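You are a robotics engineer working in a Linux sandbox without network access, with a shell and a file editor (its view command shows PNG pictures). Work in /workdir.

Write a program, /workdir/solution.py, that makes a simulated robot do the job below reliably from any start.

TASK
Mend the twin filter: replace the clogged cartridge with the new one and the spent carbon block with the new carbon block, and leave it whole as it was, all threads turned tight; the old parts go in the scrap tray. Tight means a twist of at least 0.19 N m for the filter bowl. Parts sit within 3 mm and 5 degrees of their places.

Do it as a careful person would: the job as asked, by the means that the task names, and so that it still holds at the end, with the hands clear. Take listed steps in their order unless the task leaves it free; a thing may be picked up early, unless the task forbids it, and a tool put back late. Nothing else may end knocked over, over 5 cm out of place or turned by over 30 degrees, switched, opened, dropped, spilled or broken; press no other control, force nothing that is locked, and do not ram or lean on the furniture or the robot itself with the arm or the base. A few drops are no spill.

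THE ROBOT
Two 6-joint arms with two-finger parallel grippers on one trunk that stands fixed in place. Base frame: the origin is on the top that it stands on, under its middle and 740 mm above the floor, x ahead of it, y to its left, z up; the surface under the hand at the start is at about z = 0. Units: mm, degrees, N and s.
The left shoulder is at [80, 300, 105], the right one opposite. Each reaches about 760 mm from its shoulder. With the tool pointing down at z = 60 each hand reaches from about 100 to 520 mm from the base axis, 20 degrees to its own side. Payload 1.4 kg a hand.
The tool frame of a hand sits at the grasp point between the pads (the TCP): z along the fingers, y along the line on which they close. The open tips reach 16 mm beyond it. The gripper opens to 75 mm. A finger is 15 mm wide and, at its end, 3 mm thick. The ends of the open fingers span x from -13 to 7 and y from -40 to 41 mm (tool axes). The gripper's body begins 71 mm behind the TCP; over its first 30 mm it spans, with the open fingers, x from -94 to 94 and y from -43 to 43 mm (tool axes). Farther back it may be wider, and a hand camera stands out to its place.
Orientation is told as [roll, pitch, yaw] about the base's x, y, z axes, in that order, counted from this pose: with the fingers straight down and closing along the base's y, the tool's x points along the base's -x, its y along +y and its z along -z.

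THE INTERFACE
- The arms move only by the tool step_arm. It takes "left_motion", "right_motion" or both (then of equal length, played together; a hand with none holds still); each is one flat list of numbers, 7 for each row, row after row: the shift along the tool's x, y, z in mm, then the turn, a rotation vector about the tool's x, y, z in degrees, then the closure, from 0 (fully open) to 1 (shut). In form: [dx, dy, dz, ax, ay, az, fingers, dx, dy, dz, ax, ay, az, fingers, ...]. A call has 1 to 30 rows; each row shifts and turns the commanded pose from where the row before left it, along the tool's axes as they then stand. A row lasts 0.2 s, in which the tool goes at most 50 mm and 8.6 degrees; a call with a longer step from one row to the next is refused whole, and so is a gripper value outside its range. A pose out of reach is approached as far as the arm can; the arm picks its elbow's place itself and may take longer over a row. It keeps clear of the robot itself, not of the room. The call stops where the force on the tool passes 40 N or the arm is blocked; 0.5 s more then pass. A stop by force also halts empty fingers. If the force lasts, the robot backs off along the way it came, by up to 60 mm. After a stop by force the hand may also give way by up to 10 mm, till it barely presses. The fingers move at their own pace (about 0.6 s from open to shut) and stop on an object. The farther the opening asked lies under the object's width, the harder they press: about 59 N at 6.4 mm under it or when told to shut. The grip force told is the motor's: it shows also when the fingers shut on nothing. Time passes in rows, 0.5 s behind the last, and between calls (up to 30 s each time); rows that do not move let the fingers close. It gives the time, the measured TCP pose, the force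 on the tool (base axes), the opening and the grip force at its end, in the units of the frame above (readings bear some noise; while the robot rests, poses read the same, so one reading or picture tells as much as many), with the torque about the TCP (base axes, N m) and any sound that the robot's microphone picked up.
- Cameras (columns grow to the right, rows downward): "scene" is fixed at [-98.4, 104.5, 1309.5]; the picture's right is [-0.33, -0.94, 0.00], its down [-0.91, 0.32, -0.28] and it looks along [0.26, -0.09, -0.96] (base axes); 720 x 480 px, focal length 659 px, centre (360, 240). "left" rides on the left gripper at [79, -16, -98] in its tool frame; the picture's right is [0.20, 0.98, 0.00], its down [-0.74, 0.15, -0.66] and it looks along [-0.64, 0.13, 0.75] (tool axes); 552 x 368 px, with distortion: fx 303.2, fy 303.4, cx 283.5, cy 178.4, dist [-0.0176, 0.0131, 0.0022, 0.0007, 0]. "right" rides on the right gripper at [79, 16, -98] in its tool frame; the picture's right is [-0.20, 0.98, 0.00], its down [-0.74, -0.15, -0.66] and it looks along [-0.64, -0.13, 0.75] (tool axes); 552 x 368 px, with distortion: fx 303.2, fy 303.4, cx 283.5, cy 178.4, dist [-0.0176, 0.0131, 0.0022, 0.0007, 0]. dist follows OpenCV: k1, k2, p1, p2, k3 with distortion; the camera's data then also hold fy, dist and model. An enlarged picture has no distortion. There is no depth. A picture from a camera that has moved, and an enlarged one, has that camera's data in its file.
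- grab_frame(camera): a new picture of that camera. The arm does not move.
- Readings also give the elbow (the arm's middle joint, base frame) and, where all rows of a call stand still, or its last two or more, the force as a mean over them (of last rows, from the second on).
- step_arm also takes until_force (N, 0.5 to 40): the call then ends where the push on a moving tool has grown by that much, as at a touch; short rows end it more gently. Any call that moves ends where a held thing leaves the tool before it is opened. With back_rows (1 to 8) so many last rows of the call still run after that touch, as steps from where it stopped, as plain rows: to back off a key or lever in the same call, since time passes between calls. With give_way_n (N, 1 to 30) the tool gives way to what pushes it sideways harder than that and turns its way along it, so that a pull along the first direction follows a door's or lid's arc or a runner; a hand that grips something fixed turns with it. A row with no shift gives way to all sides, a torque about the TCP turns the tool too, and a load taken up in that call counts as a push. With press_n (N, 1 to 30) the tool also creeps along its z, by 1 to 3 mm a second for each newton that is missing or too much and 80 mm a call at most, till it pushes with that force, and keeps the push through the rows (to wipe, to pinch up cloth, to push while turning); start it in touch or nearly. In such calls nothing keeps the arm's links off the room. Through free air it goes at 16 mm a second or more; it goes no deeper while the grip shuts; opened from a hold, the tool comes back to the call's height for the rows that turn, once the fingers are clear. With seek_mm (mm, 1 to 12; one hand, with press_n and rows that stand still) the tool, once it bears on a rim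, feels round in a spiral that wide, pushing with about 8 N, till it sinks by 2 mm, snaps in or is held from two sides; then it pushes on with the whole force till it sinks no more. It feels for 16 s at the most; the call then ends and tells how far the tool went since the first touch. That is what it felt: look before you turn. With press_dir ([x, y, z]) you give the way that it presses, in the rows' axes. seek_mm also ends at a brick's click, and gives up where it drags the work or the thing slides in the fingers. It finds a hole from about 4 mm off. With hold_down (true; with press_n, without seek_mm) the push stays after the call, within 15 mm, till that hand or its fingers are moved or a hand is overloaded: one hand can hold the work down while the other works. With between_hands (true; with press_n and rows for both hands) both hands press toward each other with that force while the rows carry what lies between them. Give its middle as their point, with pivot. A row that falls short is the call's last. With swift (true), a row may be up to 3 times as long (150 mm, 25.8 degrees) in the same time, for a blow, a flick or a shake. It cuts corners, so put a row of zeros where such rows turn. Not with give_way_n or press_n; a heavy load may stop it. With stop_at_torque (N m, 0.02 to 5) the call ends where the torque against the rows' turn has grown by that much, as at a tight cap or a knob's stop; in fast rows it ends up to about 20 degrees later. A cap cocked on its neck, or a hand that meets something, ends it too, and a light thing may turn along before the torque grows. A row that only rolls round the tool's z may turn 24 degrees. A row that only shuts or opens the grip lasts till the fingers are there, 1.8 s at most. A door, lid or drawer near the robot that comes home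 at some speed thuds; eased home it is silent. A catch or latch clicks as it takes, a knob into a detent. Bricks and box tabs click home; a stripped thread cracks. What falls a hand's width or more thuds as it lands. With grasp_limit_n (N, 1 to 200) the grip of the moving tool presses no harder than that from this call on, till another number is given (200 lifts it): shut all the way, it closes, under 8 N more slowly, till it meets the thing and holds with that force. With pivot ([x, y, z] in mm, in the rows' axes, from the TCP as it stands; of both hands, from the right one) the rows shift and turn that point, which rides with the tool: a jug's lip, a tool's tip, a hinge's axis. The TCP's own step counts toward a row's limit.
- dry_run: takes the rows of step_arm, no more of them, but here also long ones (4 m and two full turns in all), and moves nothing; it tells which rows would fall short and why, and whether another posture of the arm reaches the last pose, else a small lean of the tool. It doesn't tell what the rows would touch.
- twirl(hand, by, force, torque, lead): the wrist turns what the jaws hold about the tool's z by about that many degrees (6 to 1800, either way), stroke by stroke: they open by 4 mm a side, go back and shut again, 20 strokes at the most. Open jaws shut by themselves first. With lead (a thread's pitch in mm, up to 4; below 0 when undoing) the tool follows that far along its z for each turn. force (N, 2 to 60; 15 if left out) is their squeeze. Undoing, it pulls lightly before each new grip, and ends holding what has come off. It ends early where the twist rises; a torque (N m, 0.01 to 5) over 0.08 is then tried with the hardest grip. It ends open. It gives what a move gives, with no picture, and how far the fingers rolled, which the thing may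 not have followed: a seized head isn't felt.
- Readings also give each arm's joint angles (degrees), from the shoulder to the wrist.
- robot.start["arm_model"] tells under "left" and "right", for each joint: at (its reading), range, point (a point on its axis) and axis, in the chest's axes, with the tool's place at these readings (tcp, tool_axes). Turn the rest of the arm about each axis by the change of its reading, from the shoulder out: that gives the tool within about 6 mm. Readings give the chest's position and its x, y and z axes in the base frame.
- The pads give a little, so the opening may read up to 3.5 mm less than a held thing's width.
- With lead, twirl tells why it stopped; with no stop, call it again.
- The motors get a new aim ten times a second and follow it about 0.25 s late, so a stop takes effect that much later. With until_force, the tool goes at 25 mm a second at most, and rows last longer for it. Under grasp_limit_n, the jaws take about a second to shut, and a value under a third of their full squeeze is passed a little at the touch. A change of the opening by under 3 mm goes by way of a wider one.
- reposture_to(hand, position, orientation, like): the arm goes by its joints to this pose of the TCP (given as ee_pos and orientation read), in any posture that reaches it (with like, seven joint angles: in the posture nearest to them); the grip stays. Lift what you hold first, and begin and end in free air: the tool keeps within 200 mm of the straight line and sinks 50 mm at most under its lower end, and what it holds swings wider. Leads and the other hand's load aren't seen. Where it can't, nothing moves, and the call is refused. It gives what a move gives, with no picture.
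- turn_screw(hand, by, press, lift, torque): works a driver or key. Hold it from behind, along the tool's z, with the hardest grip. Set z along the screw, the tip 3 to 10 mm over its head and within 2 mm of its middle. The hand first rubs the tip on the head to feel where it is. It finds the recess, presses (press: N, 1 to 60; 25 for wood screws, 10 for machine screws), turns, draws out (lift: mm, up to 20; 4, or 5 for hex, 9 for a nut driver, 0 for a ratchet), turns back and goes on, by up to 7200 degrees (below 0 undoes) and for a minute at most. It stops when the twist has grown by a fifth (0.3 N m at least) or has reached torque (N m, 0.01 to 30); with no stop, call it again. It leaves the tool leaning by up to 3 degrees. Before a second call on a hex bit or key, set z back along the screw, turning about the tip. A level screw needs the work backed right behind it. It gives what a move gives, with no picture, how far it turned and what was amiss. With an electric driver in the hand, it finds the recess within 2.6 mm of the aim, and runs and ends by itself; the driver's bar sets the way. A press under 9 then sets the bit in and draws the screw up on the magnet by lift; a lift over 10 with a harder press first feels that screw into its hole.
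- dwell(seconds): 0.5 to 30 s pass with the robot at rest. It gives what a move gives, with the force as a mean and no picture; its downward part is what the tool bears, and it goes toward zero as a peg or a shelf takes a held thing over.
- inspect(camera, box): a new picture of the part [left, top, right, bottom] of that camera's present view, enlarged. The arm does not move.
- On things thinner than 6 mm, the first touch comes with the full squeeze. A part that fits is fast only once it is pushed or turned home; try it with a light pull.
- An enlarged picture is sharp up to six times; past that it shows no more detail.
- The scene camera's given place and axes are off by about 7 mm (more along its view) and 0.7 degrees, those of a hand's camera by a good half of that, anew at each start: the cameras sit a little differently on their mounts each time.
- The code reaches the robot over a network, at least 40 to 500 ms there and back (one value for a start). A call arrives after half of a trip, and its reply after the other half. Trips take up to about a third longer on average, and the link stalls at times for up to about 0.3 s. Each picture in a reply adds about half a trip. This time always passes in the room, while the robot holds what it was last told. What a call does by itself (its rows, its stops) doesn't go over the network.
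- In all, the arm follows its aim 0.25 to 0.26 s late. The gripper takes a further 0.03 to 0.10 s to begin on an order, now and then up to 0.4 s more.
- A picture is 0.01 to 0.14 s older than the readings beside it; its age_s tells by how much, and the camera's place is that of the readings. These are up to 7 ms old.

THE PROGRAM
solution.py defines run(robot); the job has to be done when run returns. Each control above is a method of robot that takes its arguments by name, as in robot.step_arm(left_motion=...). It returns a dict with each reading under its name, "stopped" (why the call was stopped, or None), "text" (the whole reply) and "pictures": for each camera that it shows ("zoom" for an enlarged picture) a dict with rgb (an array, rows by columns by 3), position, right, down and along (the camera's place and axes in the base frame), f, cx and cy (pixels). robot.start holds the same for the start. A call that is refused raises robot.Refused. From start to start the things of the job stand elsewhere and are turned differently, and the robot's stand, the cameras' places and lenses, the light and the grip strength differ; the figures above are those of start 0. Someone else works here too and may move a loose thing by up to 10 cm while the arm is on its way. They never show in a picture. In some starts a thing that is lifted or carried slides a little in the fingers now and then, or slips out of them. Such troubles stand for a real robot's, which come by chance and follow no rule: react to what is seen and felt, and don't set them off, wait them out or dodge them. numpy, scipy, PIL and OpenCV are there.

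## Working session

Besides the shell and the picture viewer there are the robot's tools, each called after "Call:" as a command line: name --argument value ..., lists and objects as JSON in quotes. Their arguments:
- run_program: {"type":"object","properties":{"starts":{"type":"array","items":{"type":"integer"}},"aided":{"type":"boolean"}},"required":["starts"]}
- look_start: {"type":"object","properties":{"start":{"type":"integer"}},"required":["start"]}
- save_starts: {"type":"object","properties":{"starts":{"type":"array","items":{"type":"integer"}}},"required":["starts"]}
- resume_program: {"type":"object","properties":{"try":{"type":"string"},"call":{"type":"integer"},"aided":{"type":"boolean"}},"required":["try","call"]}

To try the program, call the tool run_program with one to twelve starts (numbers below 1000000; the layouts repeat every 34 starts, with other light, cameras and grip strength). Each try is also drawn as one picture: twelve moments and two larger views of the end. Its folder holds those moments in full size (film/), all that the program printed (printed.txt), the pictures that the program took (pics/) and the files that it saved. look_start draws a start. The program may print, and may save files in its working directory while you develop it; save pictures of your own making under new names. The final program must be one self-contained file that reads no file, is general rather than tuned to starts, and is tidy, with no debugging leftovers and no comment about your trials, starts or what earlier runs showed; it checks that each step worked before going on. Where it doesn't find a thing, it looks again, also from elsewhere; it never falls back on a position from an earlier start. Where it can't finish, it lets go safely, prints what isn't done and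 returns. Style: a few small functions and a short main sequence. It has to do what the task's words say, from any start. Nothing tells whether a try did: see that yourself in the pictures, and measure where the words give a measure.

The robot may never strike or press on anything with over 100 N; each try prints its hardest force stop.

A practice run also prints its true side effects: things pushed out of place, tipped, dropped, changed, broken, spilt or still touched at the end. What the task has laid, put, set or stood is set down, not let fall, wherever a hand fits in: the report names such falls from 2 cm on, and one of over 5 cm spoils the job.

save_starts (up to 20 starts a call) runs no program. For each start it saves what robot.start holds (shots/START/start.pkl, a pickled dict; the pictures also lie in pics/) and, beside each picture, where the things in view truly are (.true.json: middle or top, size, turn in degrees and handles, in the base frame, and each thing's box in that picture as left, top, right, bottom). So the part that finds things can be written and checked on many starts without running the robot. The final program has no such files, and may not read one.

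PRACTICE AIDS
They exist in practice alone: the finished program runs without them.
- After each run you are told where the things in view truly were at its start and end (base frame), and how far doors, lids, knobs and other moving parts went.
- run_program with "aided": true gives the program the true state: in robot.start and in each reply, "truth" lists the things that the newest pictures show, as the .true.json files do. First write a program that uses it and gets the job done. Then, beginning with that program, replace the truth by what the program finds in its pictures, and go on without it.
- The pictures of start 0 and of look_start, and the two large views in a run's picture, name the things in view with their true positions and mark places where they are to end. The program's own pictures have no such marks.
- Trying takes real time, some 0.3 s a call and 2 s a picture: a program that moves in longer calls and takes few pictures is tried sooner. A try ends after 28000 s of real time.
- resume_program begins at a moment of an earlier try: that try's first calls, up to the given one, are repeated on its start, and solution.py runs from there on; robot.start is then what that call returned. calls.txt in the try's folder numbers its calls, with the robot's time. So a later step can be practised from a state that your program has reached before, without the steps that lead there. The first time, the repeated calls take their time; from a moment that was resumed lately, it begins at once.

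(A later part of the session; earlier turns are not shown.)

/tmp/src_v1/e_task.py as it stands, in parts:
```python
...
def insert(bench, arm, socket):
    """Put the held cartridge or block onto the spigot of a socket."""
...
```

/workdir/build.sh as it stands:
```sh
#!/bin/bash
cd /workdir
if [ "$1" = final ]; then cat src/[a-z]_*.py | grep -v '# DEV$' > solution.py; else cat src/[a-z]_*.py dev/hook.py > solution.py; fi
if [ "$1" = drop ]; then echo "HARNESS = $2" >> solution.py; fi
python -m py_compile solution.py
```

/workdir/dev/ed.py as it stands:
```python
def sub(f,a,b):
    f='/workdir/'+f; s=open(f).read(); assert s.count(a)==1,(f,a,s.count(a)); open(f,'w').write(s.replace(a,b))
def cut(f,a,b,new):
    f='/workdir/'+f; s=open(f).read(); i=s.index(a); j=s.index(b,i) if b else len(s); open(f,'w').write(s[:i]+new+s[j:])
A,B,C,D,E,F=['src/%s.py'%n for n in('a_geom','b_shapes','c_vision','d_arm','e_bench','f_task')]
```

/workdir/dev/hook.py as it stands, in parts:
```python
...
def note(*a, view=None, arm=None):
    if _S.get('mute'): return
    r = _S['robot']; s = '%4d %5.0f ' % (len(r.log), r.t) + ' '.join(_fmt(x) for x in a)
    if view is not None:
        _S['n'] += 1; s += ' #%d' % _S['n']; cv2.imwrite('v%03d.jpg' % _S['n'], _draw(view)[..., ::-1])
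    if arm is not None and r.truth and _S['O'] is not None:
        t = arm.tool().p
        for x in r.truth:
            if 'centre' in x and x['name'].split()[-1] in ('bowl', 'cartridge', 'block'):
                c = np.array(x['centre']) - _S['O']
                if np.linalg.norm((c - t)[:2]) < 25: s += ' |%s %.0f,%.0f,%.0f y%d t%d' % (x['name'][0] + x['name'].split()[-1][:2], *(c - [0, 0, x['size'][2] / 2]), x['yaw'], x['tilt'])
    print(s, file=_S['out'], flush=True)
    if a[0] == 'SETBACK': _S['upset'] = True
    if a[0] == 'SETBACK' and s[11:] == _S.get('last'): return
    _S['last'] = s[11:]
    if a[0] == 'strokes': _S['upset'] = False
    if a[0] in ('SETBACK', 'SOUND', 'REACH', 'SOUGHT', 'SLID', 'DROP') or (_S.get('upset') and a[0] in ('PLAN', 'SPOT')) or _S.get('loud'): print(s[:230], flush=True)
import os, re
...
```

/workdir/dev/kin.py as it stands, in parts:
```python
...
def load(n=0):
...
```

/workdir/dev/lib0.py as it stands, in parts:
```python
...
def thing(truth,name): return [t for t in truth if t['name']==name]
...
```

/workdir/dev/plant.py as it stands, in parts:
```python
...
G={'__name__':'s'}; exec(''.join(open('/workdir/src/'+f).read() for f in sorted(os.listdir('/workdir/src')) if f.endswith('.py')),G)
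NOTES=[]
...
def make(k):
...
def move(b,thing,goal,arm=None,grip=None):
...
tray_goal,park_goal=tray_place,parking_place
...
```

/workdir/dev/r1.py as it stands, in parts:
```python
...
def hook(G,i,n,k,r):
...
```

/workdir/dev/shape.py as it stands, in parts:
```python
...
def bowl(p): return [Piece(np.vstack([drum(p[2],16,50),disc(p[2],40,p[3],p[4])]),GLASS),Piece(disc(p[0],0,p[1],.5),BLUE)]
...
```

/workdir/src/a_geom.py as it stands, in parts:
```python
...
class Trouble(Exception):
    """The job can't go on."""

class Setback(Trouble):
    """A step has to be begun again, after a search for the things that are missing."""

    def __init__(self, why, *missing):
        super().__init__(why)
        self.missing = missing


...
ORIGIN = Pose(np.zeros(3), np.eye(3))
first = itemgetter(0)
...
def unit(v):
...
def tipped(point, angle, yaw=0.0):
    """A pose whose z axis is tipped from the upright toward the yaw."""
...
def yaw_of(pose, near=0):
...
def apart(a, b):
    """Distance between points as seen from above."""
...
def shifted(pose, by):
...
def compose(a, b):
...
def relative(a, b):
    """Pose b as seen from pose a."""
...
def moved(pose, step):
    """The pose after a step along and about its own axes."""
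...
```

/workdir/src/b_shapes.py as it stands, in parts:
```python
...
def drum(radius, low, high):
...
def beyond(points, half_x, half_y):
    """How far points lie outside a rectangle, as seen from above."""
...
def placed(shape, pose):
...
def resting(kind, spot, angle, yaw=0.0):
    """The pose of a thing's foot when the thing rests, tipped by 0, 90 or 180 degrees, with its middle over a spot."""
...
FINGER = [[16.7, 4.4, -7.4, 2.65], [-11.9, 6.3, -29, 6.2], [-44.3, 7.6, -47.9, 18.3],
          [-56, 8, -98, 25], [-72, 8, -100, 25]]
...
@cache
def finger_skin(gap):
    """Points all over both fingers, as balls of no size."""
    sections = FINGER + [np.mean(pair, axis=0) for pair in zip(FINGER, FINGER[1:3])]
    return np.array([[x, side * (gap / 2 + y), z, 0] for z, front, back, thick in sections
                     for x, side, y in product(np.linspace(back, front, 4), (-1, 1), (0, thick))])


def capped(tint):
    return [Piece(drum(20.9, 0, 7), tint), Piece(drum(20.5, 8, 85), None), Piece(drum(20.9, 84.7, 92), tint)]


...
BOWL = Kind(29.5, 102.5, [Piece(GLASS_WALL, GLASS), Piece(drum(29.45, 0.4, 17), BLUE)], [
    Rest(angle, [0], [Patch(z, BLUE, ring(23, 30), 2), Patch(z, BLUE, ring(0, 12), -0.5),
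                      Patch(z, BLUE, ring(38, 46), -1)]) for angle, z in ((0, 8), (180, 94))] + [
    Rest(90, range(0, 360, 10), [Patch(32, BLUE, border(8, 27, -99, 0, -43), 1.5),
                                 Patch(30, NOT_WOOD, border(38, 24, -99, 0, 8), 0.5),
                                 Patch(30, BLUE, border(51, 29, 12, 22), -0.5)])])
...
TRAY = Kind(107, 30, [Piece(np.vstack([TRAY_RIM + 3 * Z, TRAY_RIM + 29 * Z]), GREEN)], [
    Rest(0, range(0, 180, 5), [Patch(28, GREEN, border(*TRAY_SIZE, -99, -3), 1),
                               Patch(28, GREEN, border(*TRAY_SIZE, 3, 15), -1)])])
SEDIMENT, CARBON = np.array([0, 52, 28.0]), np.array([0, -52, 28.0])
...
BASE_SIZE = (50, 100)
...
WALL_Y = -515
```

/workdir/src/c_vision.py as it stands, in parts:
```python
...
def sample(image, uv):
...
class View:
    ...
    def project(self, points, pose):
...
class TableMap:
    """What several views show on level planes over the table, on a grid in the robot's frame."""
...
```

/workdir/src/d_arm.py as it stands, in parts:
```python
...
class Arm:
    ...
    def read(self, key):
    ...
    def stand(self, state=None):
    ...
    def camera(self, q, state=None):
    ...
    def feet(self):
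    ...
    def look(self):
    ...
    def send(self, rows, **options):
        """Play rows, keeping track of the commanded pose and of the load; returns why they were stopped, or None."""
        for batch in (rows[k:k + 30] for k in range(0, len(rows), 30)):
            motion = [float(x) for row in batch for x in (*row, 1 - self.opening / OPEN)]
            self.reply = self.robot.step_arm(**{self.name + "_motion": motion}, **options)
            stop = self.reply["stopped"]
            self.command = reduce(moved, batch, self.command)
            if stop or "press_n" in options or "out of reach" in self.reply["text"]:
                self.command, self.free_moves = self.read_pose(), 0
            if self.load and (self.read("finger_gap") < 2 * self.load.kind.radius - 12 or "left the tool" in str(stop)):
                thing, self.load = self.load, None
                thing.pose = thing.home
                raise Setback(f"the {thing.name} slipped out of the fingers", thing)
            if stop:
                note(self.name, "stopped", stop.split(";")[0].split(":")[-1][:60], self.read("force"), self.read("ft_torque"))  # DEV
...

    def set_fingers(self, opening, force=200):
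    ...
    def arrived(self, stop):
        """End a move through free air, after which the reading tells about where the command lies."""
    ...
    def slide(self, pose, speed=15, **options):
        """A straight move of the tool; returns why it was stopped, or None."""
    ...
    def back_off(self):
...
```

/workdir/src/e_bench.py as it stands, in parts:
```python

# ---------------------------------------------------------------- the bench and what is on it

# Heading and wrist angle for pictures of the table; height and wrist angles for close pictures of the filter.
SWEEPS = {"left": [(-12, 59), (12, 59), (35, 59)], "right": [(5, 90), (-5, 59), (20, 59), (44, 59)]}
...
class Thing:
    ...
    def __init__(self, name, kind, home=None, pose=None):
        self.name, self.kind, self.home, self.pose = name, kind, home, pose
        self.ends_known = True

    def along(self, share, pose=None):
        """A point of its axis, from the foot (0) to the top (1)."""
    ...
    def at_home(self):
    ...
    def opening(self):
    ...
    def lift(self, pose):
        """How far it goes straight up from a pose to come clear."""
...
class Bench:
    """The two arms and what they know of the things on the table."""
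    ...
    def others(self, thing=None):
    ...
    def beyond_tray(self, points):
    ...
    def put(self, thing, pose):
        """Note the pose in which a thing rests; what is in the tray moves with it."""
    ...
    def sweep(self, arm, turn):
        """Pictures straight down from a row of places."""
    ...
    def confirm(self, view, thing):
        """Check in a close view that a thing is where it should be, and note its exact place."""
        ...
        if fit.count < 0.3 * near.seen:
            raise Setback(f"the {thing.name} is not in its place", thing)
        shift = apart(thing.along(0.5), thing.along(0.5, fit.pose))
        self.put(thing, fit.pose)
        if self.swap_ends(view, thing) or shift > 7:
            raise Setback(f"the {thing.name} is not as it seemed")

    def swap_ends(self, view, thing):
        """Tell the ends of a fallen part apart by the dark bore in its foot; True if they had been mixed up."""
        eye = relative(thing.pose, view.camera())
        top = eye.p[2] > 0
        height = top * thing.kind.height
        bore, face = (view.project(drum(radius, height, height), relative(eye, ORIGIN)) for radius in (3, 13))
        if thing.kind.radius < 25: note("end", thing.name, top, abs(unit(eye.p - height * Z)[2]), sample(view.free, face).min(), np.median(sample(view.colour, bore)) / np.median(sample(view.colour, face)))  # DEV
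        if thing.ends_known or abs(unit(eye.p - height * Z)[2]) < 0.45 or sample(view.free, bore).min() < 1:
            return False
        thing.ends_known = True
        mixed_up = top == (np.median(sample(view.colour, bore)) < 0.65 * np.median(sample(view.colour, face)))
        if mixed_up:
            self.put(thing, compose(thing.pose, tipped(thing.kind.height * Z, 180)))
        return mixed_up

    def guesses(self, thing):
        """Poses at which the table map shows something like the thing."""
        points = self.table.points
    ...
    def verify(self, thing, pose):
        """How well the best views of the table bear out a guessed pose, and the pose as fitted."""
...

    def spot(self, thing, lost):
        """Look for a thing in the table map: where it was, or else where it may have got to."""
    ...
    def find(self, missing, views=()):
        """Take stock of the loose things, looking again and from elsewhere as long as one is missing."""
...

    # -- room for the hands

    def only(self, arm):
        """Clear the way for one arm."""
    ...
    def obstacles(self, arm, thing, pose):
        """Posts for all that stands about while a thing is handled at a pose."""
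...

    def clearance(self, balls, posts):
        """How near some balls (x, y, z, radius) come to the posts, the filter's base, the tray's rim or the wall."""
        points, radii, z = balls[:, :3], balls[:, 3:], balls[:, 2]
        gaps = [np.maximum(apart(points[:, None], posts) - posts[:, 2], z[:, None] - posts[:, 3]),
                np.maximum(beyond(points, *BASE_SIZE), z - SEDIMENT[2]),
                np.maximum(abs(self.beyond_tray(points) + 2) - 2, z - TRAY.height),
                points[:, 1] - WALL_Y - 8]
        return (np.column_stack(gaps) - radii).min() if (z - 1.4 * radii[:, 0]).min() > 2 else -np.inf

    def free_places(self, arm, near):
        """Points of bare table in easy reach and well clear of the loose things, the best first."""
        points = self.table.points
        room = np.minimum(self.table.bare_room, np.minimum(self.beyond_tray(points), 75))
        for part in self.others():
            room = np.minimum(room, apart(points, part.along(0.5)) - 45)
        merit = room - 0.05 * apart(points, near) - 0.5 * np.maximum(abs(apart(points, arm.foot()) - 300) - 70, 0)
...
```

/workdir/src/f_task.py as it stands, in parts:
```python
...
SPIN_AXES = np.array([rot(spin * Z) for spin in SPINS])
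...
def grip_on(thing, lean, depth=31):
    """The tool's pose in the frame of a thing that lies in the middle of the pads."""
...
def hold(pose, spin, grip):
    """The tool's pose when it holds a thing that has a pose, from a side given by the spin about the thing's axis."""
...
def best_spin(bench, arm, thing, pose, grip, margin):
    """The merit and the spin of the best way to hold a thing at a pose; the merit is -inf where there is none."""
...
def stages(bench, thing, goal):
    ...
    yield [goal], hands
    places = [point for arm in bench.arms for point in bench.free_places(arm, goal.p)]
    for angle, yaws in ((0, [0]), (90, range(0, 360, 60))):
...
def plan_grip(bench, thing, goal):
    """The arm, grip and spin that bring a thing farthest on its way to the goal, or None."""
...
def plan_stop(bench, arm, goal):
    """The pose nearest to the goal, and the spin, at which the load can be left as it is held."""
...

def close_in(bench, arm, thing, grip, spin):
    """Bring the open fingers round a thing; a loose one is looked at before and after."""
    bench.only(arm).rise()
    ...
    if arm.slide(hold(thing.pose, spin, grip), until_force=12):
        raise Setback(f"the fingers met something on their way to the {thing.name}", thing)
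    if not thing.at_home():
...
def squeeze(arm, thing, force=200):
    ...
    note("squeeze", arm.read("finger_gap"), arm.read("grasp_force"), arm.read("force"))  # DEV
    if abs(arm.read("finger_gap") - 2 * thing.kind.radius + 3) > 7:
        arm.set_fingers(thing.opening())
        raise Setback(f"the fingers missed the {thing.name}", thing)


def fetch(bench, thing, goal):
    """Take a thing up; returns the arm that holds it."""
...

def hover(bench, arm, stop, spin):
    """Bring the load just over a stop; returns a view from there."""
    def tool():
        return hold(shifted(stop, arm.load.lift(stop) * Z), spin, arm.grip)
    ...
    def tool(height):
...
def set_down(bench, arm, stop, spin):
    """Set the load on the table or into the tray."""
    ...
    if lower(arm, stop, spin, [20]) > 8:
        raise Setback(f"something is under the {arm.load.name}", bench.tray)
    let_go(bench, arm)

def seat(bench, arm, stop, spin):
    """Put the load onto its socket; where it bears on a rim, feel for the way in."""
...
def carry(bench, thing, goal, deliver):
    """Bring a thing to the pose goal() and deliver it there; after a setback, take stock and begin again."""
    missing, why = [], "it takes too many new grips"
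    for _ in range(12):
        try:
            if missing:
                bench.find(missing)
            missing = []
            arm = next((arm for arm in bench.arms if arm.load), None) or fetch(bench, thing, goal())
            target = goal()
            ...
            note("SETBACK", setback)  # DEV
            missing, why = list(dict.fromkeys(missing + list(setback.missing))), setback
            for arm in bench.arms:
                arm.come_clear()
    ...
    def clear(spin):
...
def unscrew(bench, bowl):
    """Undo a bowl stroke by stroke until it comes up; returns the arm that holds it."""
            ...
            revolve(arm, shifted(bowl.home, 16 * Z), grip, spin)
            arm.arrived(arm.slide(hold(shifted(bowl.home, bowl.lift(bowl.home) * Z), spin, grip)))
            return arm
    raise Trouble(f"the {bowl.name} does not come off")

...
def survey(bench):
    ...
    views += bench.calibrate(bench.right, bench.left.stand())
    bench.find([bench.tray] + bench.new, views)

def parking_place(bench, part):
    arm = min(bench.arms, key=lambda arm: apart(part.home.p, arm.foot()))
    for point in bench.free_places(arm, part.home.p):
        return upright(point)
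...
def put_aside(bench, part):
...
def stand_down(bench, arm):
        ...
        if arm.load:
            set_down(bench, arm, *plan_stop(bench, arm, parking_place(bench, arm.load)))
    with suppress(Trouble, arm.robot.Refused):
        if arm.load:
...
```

View /workdir/t.png

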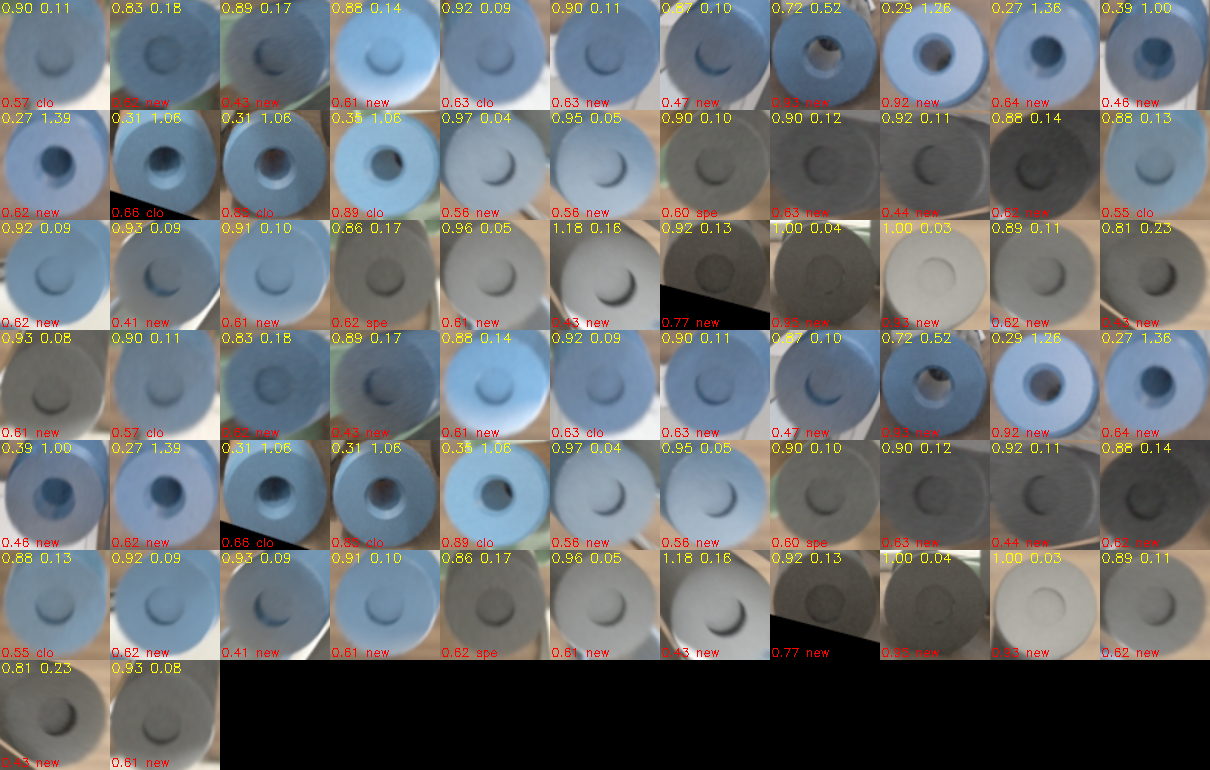

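```bash
cd /workdir && cp -r src /tmp/src_v2 && python - <<'E'
import sys; sys.path.insert(0,'dev')
from ed import *
cut(A,'class Setback(Trouble):','\n\n# ------','''class Setback(Trouble):
    """A step has to be begun again."""
''')
# fingers: closing sweep
cut(B,'@cache\ndef finger_skin','def capped','''@cache
def finger_skin(gap):
    """Points all over both fingers and in their way as they shut, as balls of no size."""
    sections = FINGER + [np.mean(pair, axis=0) for pair in zip(FINGER, FINGER[1:3])]
    return np.array([[x, side * (gap / 2 + y), z, 0] for z, front, back, thick in sections
                     for x, side, y in product(np.linspace(back, front, 4), (-1, 1), (-8, -4, 0, thick))])


''')
sub(D,'''                raise Setback(f"the {thing.name} slipped out of the fingers", thing)''','''                raise thing.missed(f"the {thing.name} slipped out of the fingers")''')
sub(E,'''        self.ends_known = True

''','''        self.lost, self.fallen = pose is None, False

    def missed(self, why):
        """A setback after which the thing has to be searched for."""
        self.lost = True
        return Setback(why)

''')
sub(E,'''raise Setback(f"the {thing.name} is not in its place", thing)''','''raise thing.missed(f"the {thing.name} is not in its place")''')
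sub(E,"if self.swap_ends(view, thing) or shift > 7:","if thing.fallen and self.swap_ends(view, thing) or shift > 7:")
cut(E,'    def swap_ends','    def guesses','''    def swap_ends(self, view, thing):
        """Tell the ends of a fallen part apart by the bore in its foot; True if they had been mixed up."""
        eye = relative(thing.pose, view.camera())
        top = eye.p[2] > 0
        height = top * thing.kind.height
        bore, face = (view.project(np.vstack([drum(radius, height, height) for radius in radii]), relative(eye, ORIGIN))
                      for radii in ((2, 3.5, 4.5), (13,)))
        if abs(unit(eye.p - height * Z)[2]) < 0.45 or sample(view.free, bore).min() < 1:
            return False
        unlike = np.abs(np.log(sample(view.colour, bore) / np.median(sample(view.colour, face), axis=0))).mean()
        mixed_up = unlike > 0.4 if top else unlike < 0.25
        note("END", thing.name, top, unlike, mixed_up)  # DEV
        if mixed_up:
            self.put(thing, compose(thing.pose, tipped(thing.kind.height * Z, 180)))
        return mixed_up

''')
cut(E,'    def spot(','    # -- room for','''    def spot(self, thing):
        """Look for a thing in the table map: where it was, or else where it may have got to."""
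        quality, pose = self.verify(thing, thing.pose) if thing.pose else (0, None)
        if not thing.lost and quality > 0.3 and apart(pose.p, thing.pose.p) < 12:
            return True
        if quality < 0.6:
            guesses = (guess for guess in self.guesses(thing) if thing.lost or apart(guess.p, thing.pose.p) < 140)
            quality, pose = max([(quality + 0.05, pose)] + [self.verify(thing, guess) for guess in guesses], key=first)
        if quality > 0.4:
            thing.fallen |= thing in self.new and (thing.at_home() or pose.R[2, 2] < 0.5)
            thing.lost = False
            self.put(thing, pose)
            note("SPOT", thing.name, quality, thing.along(0.5), thing.pose.R[:, 2])  # DEV
        return quality > 0.4

    def find_lost(self, views=()):
        """Take stock of the loose things, looking again and from elsewhere as long as one is lost."""
        things = [thing for thing in [self.tray] + self.parts if thing.lost or thing.pose and not thing.at_home()]
        things, views = sorted(things, key=lambda thing: thing.lost), list(views)
        for turn in (0, 14, -14):
            if any(thing.lost for thing in things):
                for arm in self.arms if turn or not views else ():
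                    views += self.sweep(self.only(arm), turn)
                self.table = TableMap(views, self.right.stand())
                things = [thing for thing in things if not self.spot(thing)]
        if things and things[-1].lost:
            raise Trouble(f"the {things[-1].name} is not to be found")

''')
cut(E,'    def clearance(','    def free_places','''    def clearance(self, balls, posts):
        """How near some balls (x, y, z, radius) come to the posts or the wall, and to the base's or the tray's edge."""
        points, radii, z = balls[:, :3], balls[:, 3], balls[:, 2]
        to_posts = np.maximum(apart(points[:, None], posts) - posts[:, 2], z[:, None] - posts[:, 3]).min(1)
        to_tall = np.minimum(to_posts, points[:, 1] - WALL_Y - 8) - radii
        to_edges = np.minimum(np.maximum(beyond(points, *BASE_SIZE), z - SEDIMENT[2]),
                              np.maximum(abs(self.beyond_tray(points) + 2) - 2, z - TRAY.height)) - radii
        return min(*to_tall, *to_edges) if to_edges.min() > 0.5 and (z - 1.4 * radii).min() > 2 else -np.inf

''')
sub(E,"return min(*to_tall, *to_edges) if","return min(to_tall.min(), to_edges.min()) if")
sub(F,'''raise Setback(f"the fingers met something on their way to the {thing.name}", thing)''','''raise thing.missed(f"the fingers met something on their way to the {thing.name}")''')
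sub(F,'''    if abs(arm.read("finger_gap") - 2 * thing.kind.radius + 3) > 7:''','''    if not -10 < arm.read("finger_gap") - 2 * thing.kind.radius < 1:''')
sub(F,'''raise Setback(f"the fingers missed the {thing.name}", thing)''','''raise thing.missed(f"the fingers missed the {thing.name}")''')
cut(F,'def fetch(','    close_in(bench, arm, thing, grip, spin)\n    squeeze','''def nudge(bench, thing):
    """Nip a lying thing above the low edge that it lies against, and draw it away; False where no hand can."""
    nips = [grip_on(thing, lean, depth) for lean, depth in product((90, -90, 70, -70), (46, 25, 67))]
    nips = [moved(grip, np.array([0, 0, thing.kind.radius - 45, 0, 0, 0])) for grip in nips]
    merit, spin, arm, grip = max(((*best_spin(bench, arm, thing, thing.pose, grip, 5), arm, grip)
                                  for arm, grip in product(bench.arms, nips)), key=first)
    if merit == -np.inf:
        return False
    skin = np.vstack([piece.cloud for piece in placed(thing.kind.shape, thing.pose)]) + 4 * Z
    skin, posts = np.column_stack([skin, np.zeros(len(skin))]), bench.obstacles(arm, thing, thing.pose)
    shift = max((30 * axes[:, 0] for axes in SPIN_AXES), key=lambda by: bench.clearance(skin + [*by, 0], posts))
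    note("NUDGE", thing.name, arm.name, merit, shift)  # DEV
    close_in(bench, arm, thing, grip, spin)
    arm.set_fingers(0, 25)
    arm.slide(shifted(arm.tool(), shift + 2 * Z), 5, lead=True, until_force=15)
    bench.put(thing, shifted(thing.pose, shift))
    arm.set_fingers(thing.opening())
    arm.back_off()
    bench.confirm(arm.look(), thing)
    return True


def make_room(bench, thing):
    """Get a thing that no hand can take out of its corner, or take its nearest neighbour away."""
    if thing.pose.R[2, 2] ** 2 < 0.5 and nudge(bench, thing):
        return
    loose = [other for other in bench.others(thing) if not other.at_home()]
    distance, nearest = min([(apart(other.along(0.5), thing.along(0.5)), other) for other in loose], key=first)
    if distance > 100 or nearest.hemmed_in:
        raise Trouble(f"no hand can take hold of the {thing.name}")
    put_aside(bench, nearest)


def fetch(bench, thing, goal):
    """Take a thing up; returns the arm that holds it."""
    if thing.kind is BOWL and thing.at_home():
        return unscrew(bench, thing)
    plan = plan_grip(bench, thing, goal)
    thing.hemmed_in = not plan
    if thing.hemmed_in:
        make_room(bench, thing)
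        raise Setback(f"the {thing.name} is hemmed in")
    arm, grip, spin = plan
''')
sub(E,"self.lost, self.fallen = pose is None, False","self.lost, self.fallen, self.hemmed_in = pose is None, False, False")
sub(F,'''raise Setback(f"something is under the {arm.load.name}", bench.tray)''','''raise bench.tray.missed(f"something is under the {arm.load.name}")''')
sub(F,'''def seat(bench''','''def leave_aside(bench, arm):
    set_down(bench, arm, *plan_stop(bench, arm, parking_place(bench, arm.load)))


def seat(bench''')
sub(F,'''        hover(bench, arm, stop, spin)
        raise Setback(f"the {arm.load.name} does not go onto its socket")''','''        hover(bench, arm, stop, spin)
        leave_aside(bench, arm)
        raise Setback("the part does not go onto its socket")''')
sub(F,"            set_down(bench, arm, *plan_stop(bench, arm, parking_place(bench, arm.load)))\n    with","            leave_aside(bench, arm)\n    with")
sub(F,'''    missing, why = [], "it takes too many new grips"''','''    why = "it takes too many new grips"''')
sub(F,'''            if missing:
                bench.find(missing)
            missing = []
''','''            bench.find_lost()
''')
sub(F,'''            missing, why = list(dict.fromkeys(missing + list(setback.missing))), setback
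''','''            why = setback
''')
sub(F,'''            arm.arrived(arm.slide(hold(shifted(bowl.home, bowl.lift(bowl.home) * Z), spin, grip)))
            return arm
''','''            if not arm.slide(hold(shifted(bowl.home, bowl.lift(bowl.home) * Z), spin, grip)):
                return arm
            arm.load, bowl.pose = None, bowl.home
''')
sub(F,"bench.find([bench.tray] + bench.new, views)","bench.find_lost(views)")
sub('dev/hook.py',"'SLID', 'DROP')","'SLID', 'DROP', 'NUDGE', 'END')")
E
./build.sh; cat dev/plant.py
```

```text
"""offline planning test"""
import pickle,numpy as np,os,sys,json,time,types
os.environ['OMP_NUM_THREADS']='1'
G={'__name__':'s'}; exec(''.join(open('/workdir/src/'+f).read() for f in sorted(os.listdir('/workdir/src')) if f.endswith('.py')),G)
NOTES=[]
G['note']=lambda *a,**k: NOTES.append(a)
globals().update({k:v for k,v in G.items() if not k.startswith('__')})
np.set_printoptions(precision=0,suppress=True,linewidth=200)
def make(k):
    s=pickle.load(open(f'/workdir/shots/{k}/start.pkl','rb'))
    T=[t for c in('scene','left','right') for t in json.load(open(f'/workdir/shots/{k}/pics/000_{c}.true.json'))['things']]
    O=np.mean(sorted({tuple(t['centre']) for t in T if t['name']=='filter bowl'}),0)*[1,1,0]
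    T={t['name']:t for t in T}
    b=Bench(types.SimpleNamespace(start=s))
    for a in b.arms: a.given_stand=upright(-O)
    b.tray.pose=upright((T['scrap tray']['centre']-O)*[1,1,0],T['scrap tray']['yaw'])
    for t in b.new: t.pose=upright((T[t.name]['centre']-O)*[1,1,0]) if t.name in T else upright([-150,-150,0])
    pts=TableMap.GRID-O
    room=np.minimum.reduce([beyond(pts,50,122),170-pts[...,0],pts[...,1]+500,330-TableMap.GRID[...,1],TableMap.GRID[...,0]-20]+[apart(pts,np.array(f))-f[2] for f in b.right.feet()])
    b.table=types.SimpleNamespace(points=pts,bare_room=room)
    return b,O
def turning(b,bowl):
    G['close_in']=lambda *a:None
    arm,grip,low,spin,high=begin_turning(b,bowl); return arm,grip,'%s L%d %d..%d'%(arm.name[0],np.degrees(np.arccos(-grip.R[2,2])),*(np.array([low,high])-arm.heading(bowl.pose.p)))
def move(b,thing,goal,arm=None,grip=None):
    out=[]
    for n in range(5):
        if arm is None:
            arm,grip,spin=plan_grip(b,thing,goal); p=NOTES[-1]; out.append('%s L%d d%d (%.0f %.0f)'%(p[2][0],*p[3:7]))
        thing.pose=None; arm.load,arm.grip=thing,grip
        stop,spin=plan_stop(b,arm,goal); arm.load=None
        b.put(thing,stop); arm=None
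        if stop is goal: return ' > '.join(out)
        out.append('aside%s'%stop.p)
    raise Trouble('loop '+' > '.join(out))
tray_goal,park_goal=tray_place,parking_place
def job(k):
    b,O=make(k); t0=time.process_time(); s='%2d %s'%(k,O[:2])
    try:
        for bowl,old,new in zip(b.bowls,b.old,b.new):
            arm,grip,txt=turning(b,bowl); g=park_goal(b,bowl); s+='\n    %s park%s %s'%(txt,g.p[:2],move(b,bowl,g,arm,grip))
            s+=' | old '+move(b,old,tray_goal(b,old)); s+=' | new '+move(b,new,new.home); s+=' | bowl '+move(b,bowl,bowl.home)
    except Trouble as e: s+=' TROUBLE %s'%e
    return s+'  cpu %.0f'%(time.process_time()-t0)
if __name__=='__main__':
    from multiprocessing import Pool
    print('\n'.join(Pool().map(job,sorted(map(int,os.listdir('/workdir/shots'))))))
```

```bash
cd /workdir && sed -i 's/thing.kind.shape, thing.pose)\]) + 4 \* Z/thing.kind.shape, thing.pose)]) + 6 * Z/' src/f_task.py && cat > dev/plant3.py <<'E'
import sys; sys.path.insert(0,'/workdir/dev')
from plant import *
for m in ('set_fingers','slide','back_off','look'): setattr(Arm,m,lambda *a,**k:None)
Bench.confirm=lambda *a:None; G['close_in']=lambda *a:None
def trial(n):
    rng=np.random.default_rng(n); k=rng.choice([k for k in range(34) if k!=15]); b,O=make(k); t0=time.process_time()
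    side=rng.integers(2); bowl,old,new=b.bowls[side],b.old[side],b.new[side]
    if side: b.new[0].pose=b.new[0].home; b.old[0].pose=tray_goal(b,b.old[0])
    bowl.pose=None; bowl.pose=park_goal(b,bowl); what=rng.integers(3); thing=[bowl,old,new][what]
    if what!=1: old.pose=tray_goal(b,old)
    if what==0: new.pose=new.home
    thing.pose=None
    for _ in range(100000):
        p=np.array([rng.uniform(-280,150),rng.uniform(-380,260),0]); ang=90
        thing.pose=resting(thing.kind,p,ang,rng.uniform(0,360) if rng.random()<.5 else rng.integers(4)*90+rng.normal()*3+(p[1]<-150)*yaw_of(b.tray.pose))
        r=thing.kind.radius; P=np.array([thing.along(s)+y*r*thing.pose.R[:,1] for s in np.linspace(0,1,12) for y in (-1,0,1)])
        posts=np.array([q for o in b.others(thing) for q in o.posts()]+b.right.feet())
        gaps=[beyond(P,50,100).min(),b.beyond_tray(P).min(),(apart(P[:,None],posts)-posts[:,2]).min()]
        if 0<min(gaps)<1.5 and (p+O)[0]>40: break
    s='%d L%d %s base%s rel%s yaw%d touches %s: '%(n,k,thing.name,(p+O)[:2],p[:2],np.degrees(np.arctan2(*thing.pose.R[1::-1,2])),['base','tray','post'][np.argmin(gaps)])
    goal=tray_goal(b,old) if what==1 else thing.home
    def aside(b,t): nonlocal s; s+='ASIDE %s %s | '%(t.name,move(b,t,park_goal(b,t)))
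    G['put_aside']=aside
    try:
        for _ in range(4):
            if plan_grip(b,thing,goal): break
            NOTES.clear(); make_room(b,thing); s+=''.join('NUDGE %s %.0f %s | '%x[2:] for x in NOTES if x[0]=='NUDGE')
        else: raise Trouble('stuck')
        s+=move(b,thing,goal)
    except Trouble as e: s+='TROUBLE %s'%e
    except TypeError as e: s+='NOPLAN'
    return s+' cpu %d'%(time.process_time()-t0)
if __name__=='__main__':
    from multiprocessing import Pool
    print('\n'.join(Pool().map(trial,range(int(sys.argv[1]),int(sys.argv[2])),1)))
E
time python dev/plant3.py 0 30 | cut -c1-230
```

```text
0 L29 spent carbon block base[433. -36.] rel[73. -6.] yaw92 touches base: TROUBLE no hand can take hold of the spent carbon block cpu 8
1 L16 new carbon block base[432.  27.] rel[72. 57.] yaw-87 touches base: TROUBLE no hand can take hold of the new carbon block cpu 7
2 L28 sediment bowl base[ 161. -325.] rel[-199. -345.] yaw-123 touches post: r L-90 d69 (2 -32) > aside[-154.   96.   29.] > r L-62 d22 (15 -12) > aside[-128.  124.    0.] > l L18 d29 (18 31) cpu 35
3 L27 sediment bowl base[105. 181.] rel[-205.  111.] yaw-91 touches post: r L-62 d22 (17 -6) > aside[-126.  -94.    0.] > l L14 d28 (18 32) cpu 11
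4 L24 new carbon block base[ 459. -308.] rel[ 149. -378.] yaw-20 touches tray: r L90 d51 (8 -15) > aside[-149.  -94.   21.] > l L-62 d22 (14 -5) > aside[ -54. -198.    0.] > r L14 d28 (18 29) cpu 24
5 L23 carbon bowl base[ 321. -271.] rel[  11. -341.] yaw174 touches tray: r L-62 d22 (3 -11) > aside[-146. -122.    0.] > l L18 d29 (18 28) cpu 9
6 L14 spent carbon block base[ 187. -263.] rel[ -73. -333.] yaw68 touches tray: NUDGE right -4 [-10.  28.   0.] | l L-52 d22 (2 -18) > aside[ 28. 190.   0.] > l L52 d29 (15 3) cpu 39
7 L32 new carbon block base[94. 12.] rel[-266.  -58.] yaw63 touches post: l L-52 d22 (8 -6) > aside[-124.   90.    0.] > l L14 d28 (17 31) cpu 9
8 L24 sediment bowl base[414.  85.] rel[104.  15.] yaw4 touches base: l L90 d23 (15 -17) > aside[-28. 146.  29.] > l L52 d29 (12 5) > aside[ -2. 190.   0.] > l L14 d28 (18 35) cpu 60
9 L13 new carbon block base[298. -73.] rel[  38. -143.] yaw-129 touches base: r L-52 d22 (12 -2) > aside[-132. -134.    0.] > l L14 d28 (18 31) cpu 10
10 L26 carbon bowl base[ 420. -165.] rel[ 110. -235.] yaw-177 touches tray: r L-52 d22 (0 -16) > aside[-146. -122.    0.] > l L18 d29 (18 28) cpu 8
11 L4 new cartridge base[ 427. -115.] rel[  67. -135.] yaw82 touches base: r L-104 d70 (5 -26) > aside[-151.   92.   21.] > r L-62 d22 (15 -3) > aside[-128.  124.    0.] > l L14 d28 (18 33) cpu 25
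12 L21 new cartridge base[259. -20.] rel[-101.  -90.] yaw-26 touches base: l L122 d72 (15 -6) > aside[-219.  -10.   21.] > r L-52 d22 (15 -0) > aside[-128. -142.    0.] > l L14 d28 (18 29) cpu 33
13 L30 new carbon block base[382. -48.] rel[  72. -118.] yaw-92 touches base: NUDGE left -4 [30. -5.  0.] | r L-52 d22 (-9 -25) > aside[-202. -146.    0.] > l L14 d28 (18 30) cpu 28
14 L4 spent carbon block base[ 118. -152.] rel[-242. -172.] yaw10 touches post: l L-104 d70 (11 -20) > aside[-105.  108.   21.] > r L-52 d22 (-2 -7) cpu 30
15 L31 new carbon block base[231. -43.] rel[ -79. -113.] yaw88 touches post: l L-90 d69 (5 -19) > aside[ 44. 190.  21.] > l L-62 d22 (17 4) > aside[ -2. 190.   0.] > l L14 d28 (18 33) cpu 31
16 L18 new carbon block base[203. 148.] rel[-57. 128.] yaw172 touches base: l L-52 d22 (15 3) > aside[ 16. 200.   0.] > l L14 d28 (18 33) cpu 13
17 L25 carbon bowl base[ 270. -124.] rel[ -40. -144.] yaw138 touches base: TROUBLE loop r L90 d79 (10 -9) > aside[-152.  -96.   29.] > l L-62 d40 (15 -0) > aside[-152.  -96.   29.] > l L-62 d40 (15 -0) > aside[-152.  -96.   29.] >
18 L30 sediment bowl base[413.  46.] rel[103. -24.] yaw-176 touches base: l L-90 d69 (6 -22) > aside[-152.  -10.   29.] > l L-62 d40 (14 3) > aside[-194.   -2.    0.] > l L14 d28 (18 35) cpu 26
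19 L20 clogged cartridge base[156. 147.] rel[-204.   77.] yaw-36 touches post: r L-90 d41 (5 -25) > aside[-105. -134.   21.] > l L-52 d22 (16 -2) > aside[-128. -158.    0.] > r L14 d28 (18 31) cpu 28
20 L30 sediment bowl base[201. 168.] rel[-109.   98.] yaw138 touches base: r L104 d52 (13 -13) > aside[-152.  -10.   29.] > l L-62 d40 (14 3) > aside[-194.   -2.    0.] > l L14 d28 (18 35) cpu 26
21 L9 spent carbon block base[ 245. -180.] rel[-115. -250.] yaw-129 touches tray: r L-90 d13 (16 -12) > aside[-247.  -90.   21.] > r L-52 d22 (15 -3) > aside[-224. -130.    0.] > r L14 d28 (18 33) cpu 28
22 L26 clogged cartridge base[458.  49.] rel[148. -21.] yaw-19 touches post: l L104 d24 (2 -32) > aside[ 11. 150.  21.] > l L62 d31 (12 11) cpu 25
23 L1 spent carbon block base[ 350. -107.] rel[  90. -127.] yaw124 touches base: r L-90 d41 (-11 -34) > aside[-151.  108.   21.] > r L-62 d22 (7 -15) > aside[108.  76.   0.] > r L18 d29 (16 25) cpu 36
24 L12 new cartridge base[339. 169.] rel[ 29. 149.] yaw83 touches base: l L62 d31 (10 -0) > aside[ -2. 200.   0.] > l L14 d28 (18 34) cpu 7
25 L17 new cartridge base[359. 283.] rel[ 49. 213.] yaw-89 touches post: l L-104 d70 (8 -16) > aside[-80.  66.  21.] > l L-62 d22 (15 1) > aside[-126.   66.    0.] > l L14 d28 (17 33) cpu 27
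26 L29 clogged cartridge base[102.  37.] rel[-258.   67.] yaw-176 touches post: r L-90 d41 (-4 -35) > aside[ -5. 158.  21.] > l L-62 d22 (16 -1) > aside[ 44. 198.   0.] > r L35 d31 (17 16) cpu 38
27 L0 carbon bowl base[380. 193.] rel[ 70. 123.] yaw130 touches base: l L-62 d22 (6 -18) > aside[-182.  -10.    0.] > l L18 d29 (18 31) cpu 7
28 L22 carbon bowl base[358. 119.] rel[98. 99.] yaw20 touches base: l L62 d49 (13 -13) > aside[-10. 156.  29.] > l L52 d29 (11 5) > aside[-128.   -4.    0.] > l L18 d29 (18 30) cpu 32
29 L31 clogged cartridge base[ 278. -264.] rel[ -32. -334.] yaw4 touches tray: r L90 d79 (10 -20) > aside[-117. -158.   21.] > r L62 d31 (-2 4) cpu 32
real	6m33.486s
user	12m39.178s
sys	0m0.239s
```

```bash
cd /workdir && python - <<'E'
import sys; sys.path.insert(0,'dev')
from ed import *
sub(E,'''    def free_places(self, arm, near):
        """Points of bare table in easy reach and well clear of the loose things, the best first."""''','''    def free_places(self, arm, thing, near):
        """Points of bare table for a thing, in easy reach and well clear of the other things, the best first."""''')
sub(E,'''        for part in self.others():
            room =''','''        for part in self.others(thing):
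            room =''')
sub(F,"bench.free_places(arm, goal.p)","bench.free_places(arm, thing, goal.p)")
sub(F,"bench.free_places(arm, part.home.p)","bench.free_places(arm, part, part.home.p)")
E
python dev/plant3.py 17 18; ./build.sh drop "(3, [0,1,2,3,4,5,6,7])"
```

```text
17 L25 carbon bowl base[ 270. -124.] rel[ -40. -144.] yaw138 touches base: r L90 d79 (10 -9) > aside[-152.  -96.   29.] > l L-62 d22 (15 -18) > aside[-126. -124.    0.] > r L26 d30 (16 25) cpu 23
```

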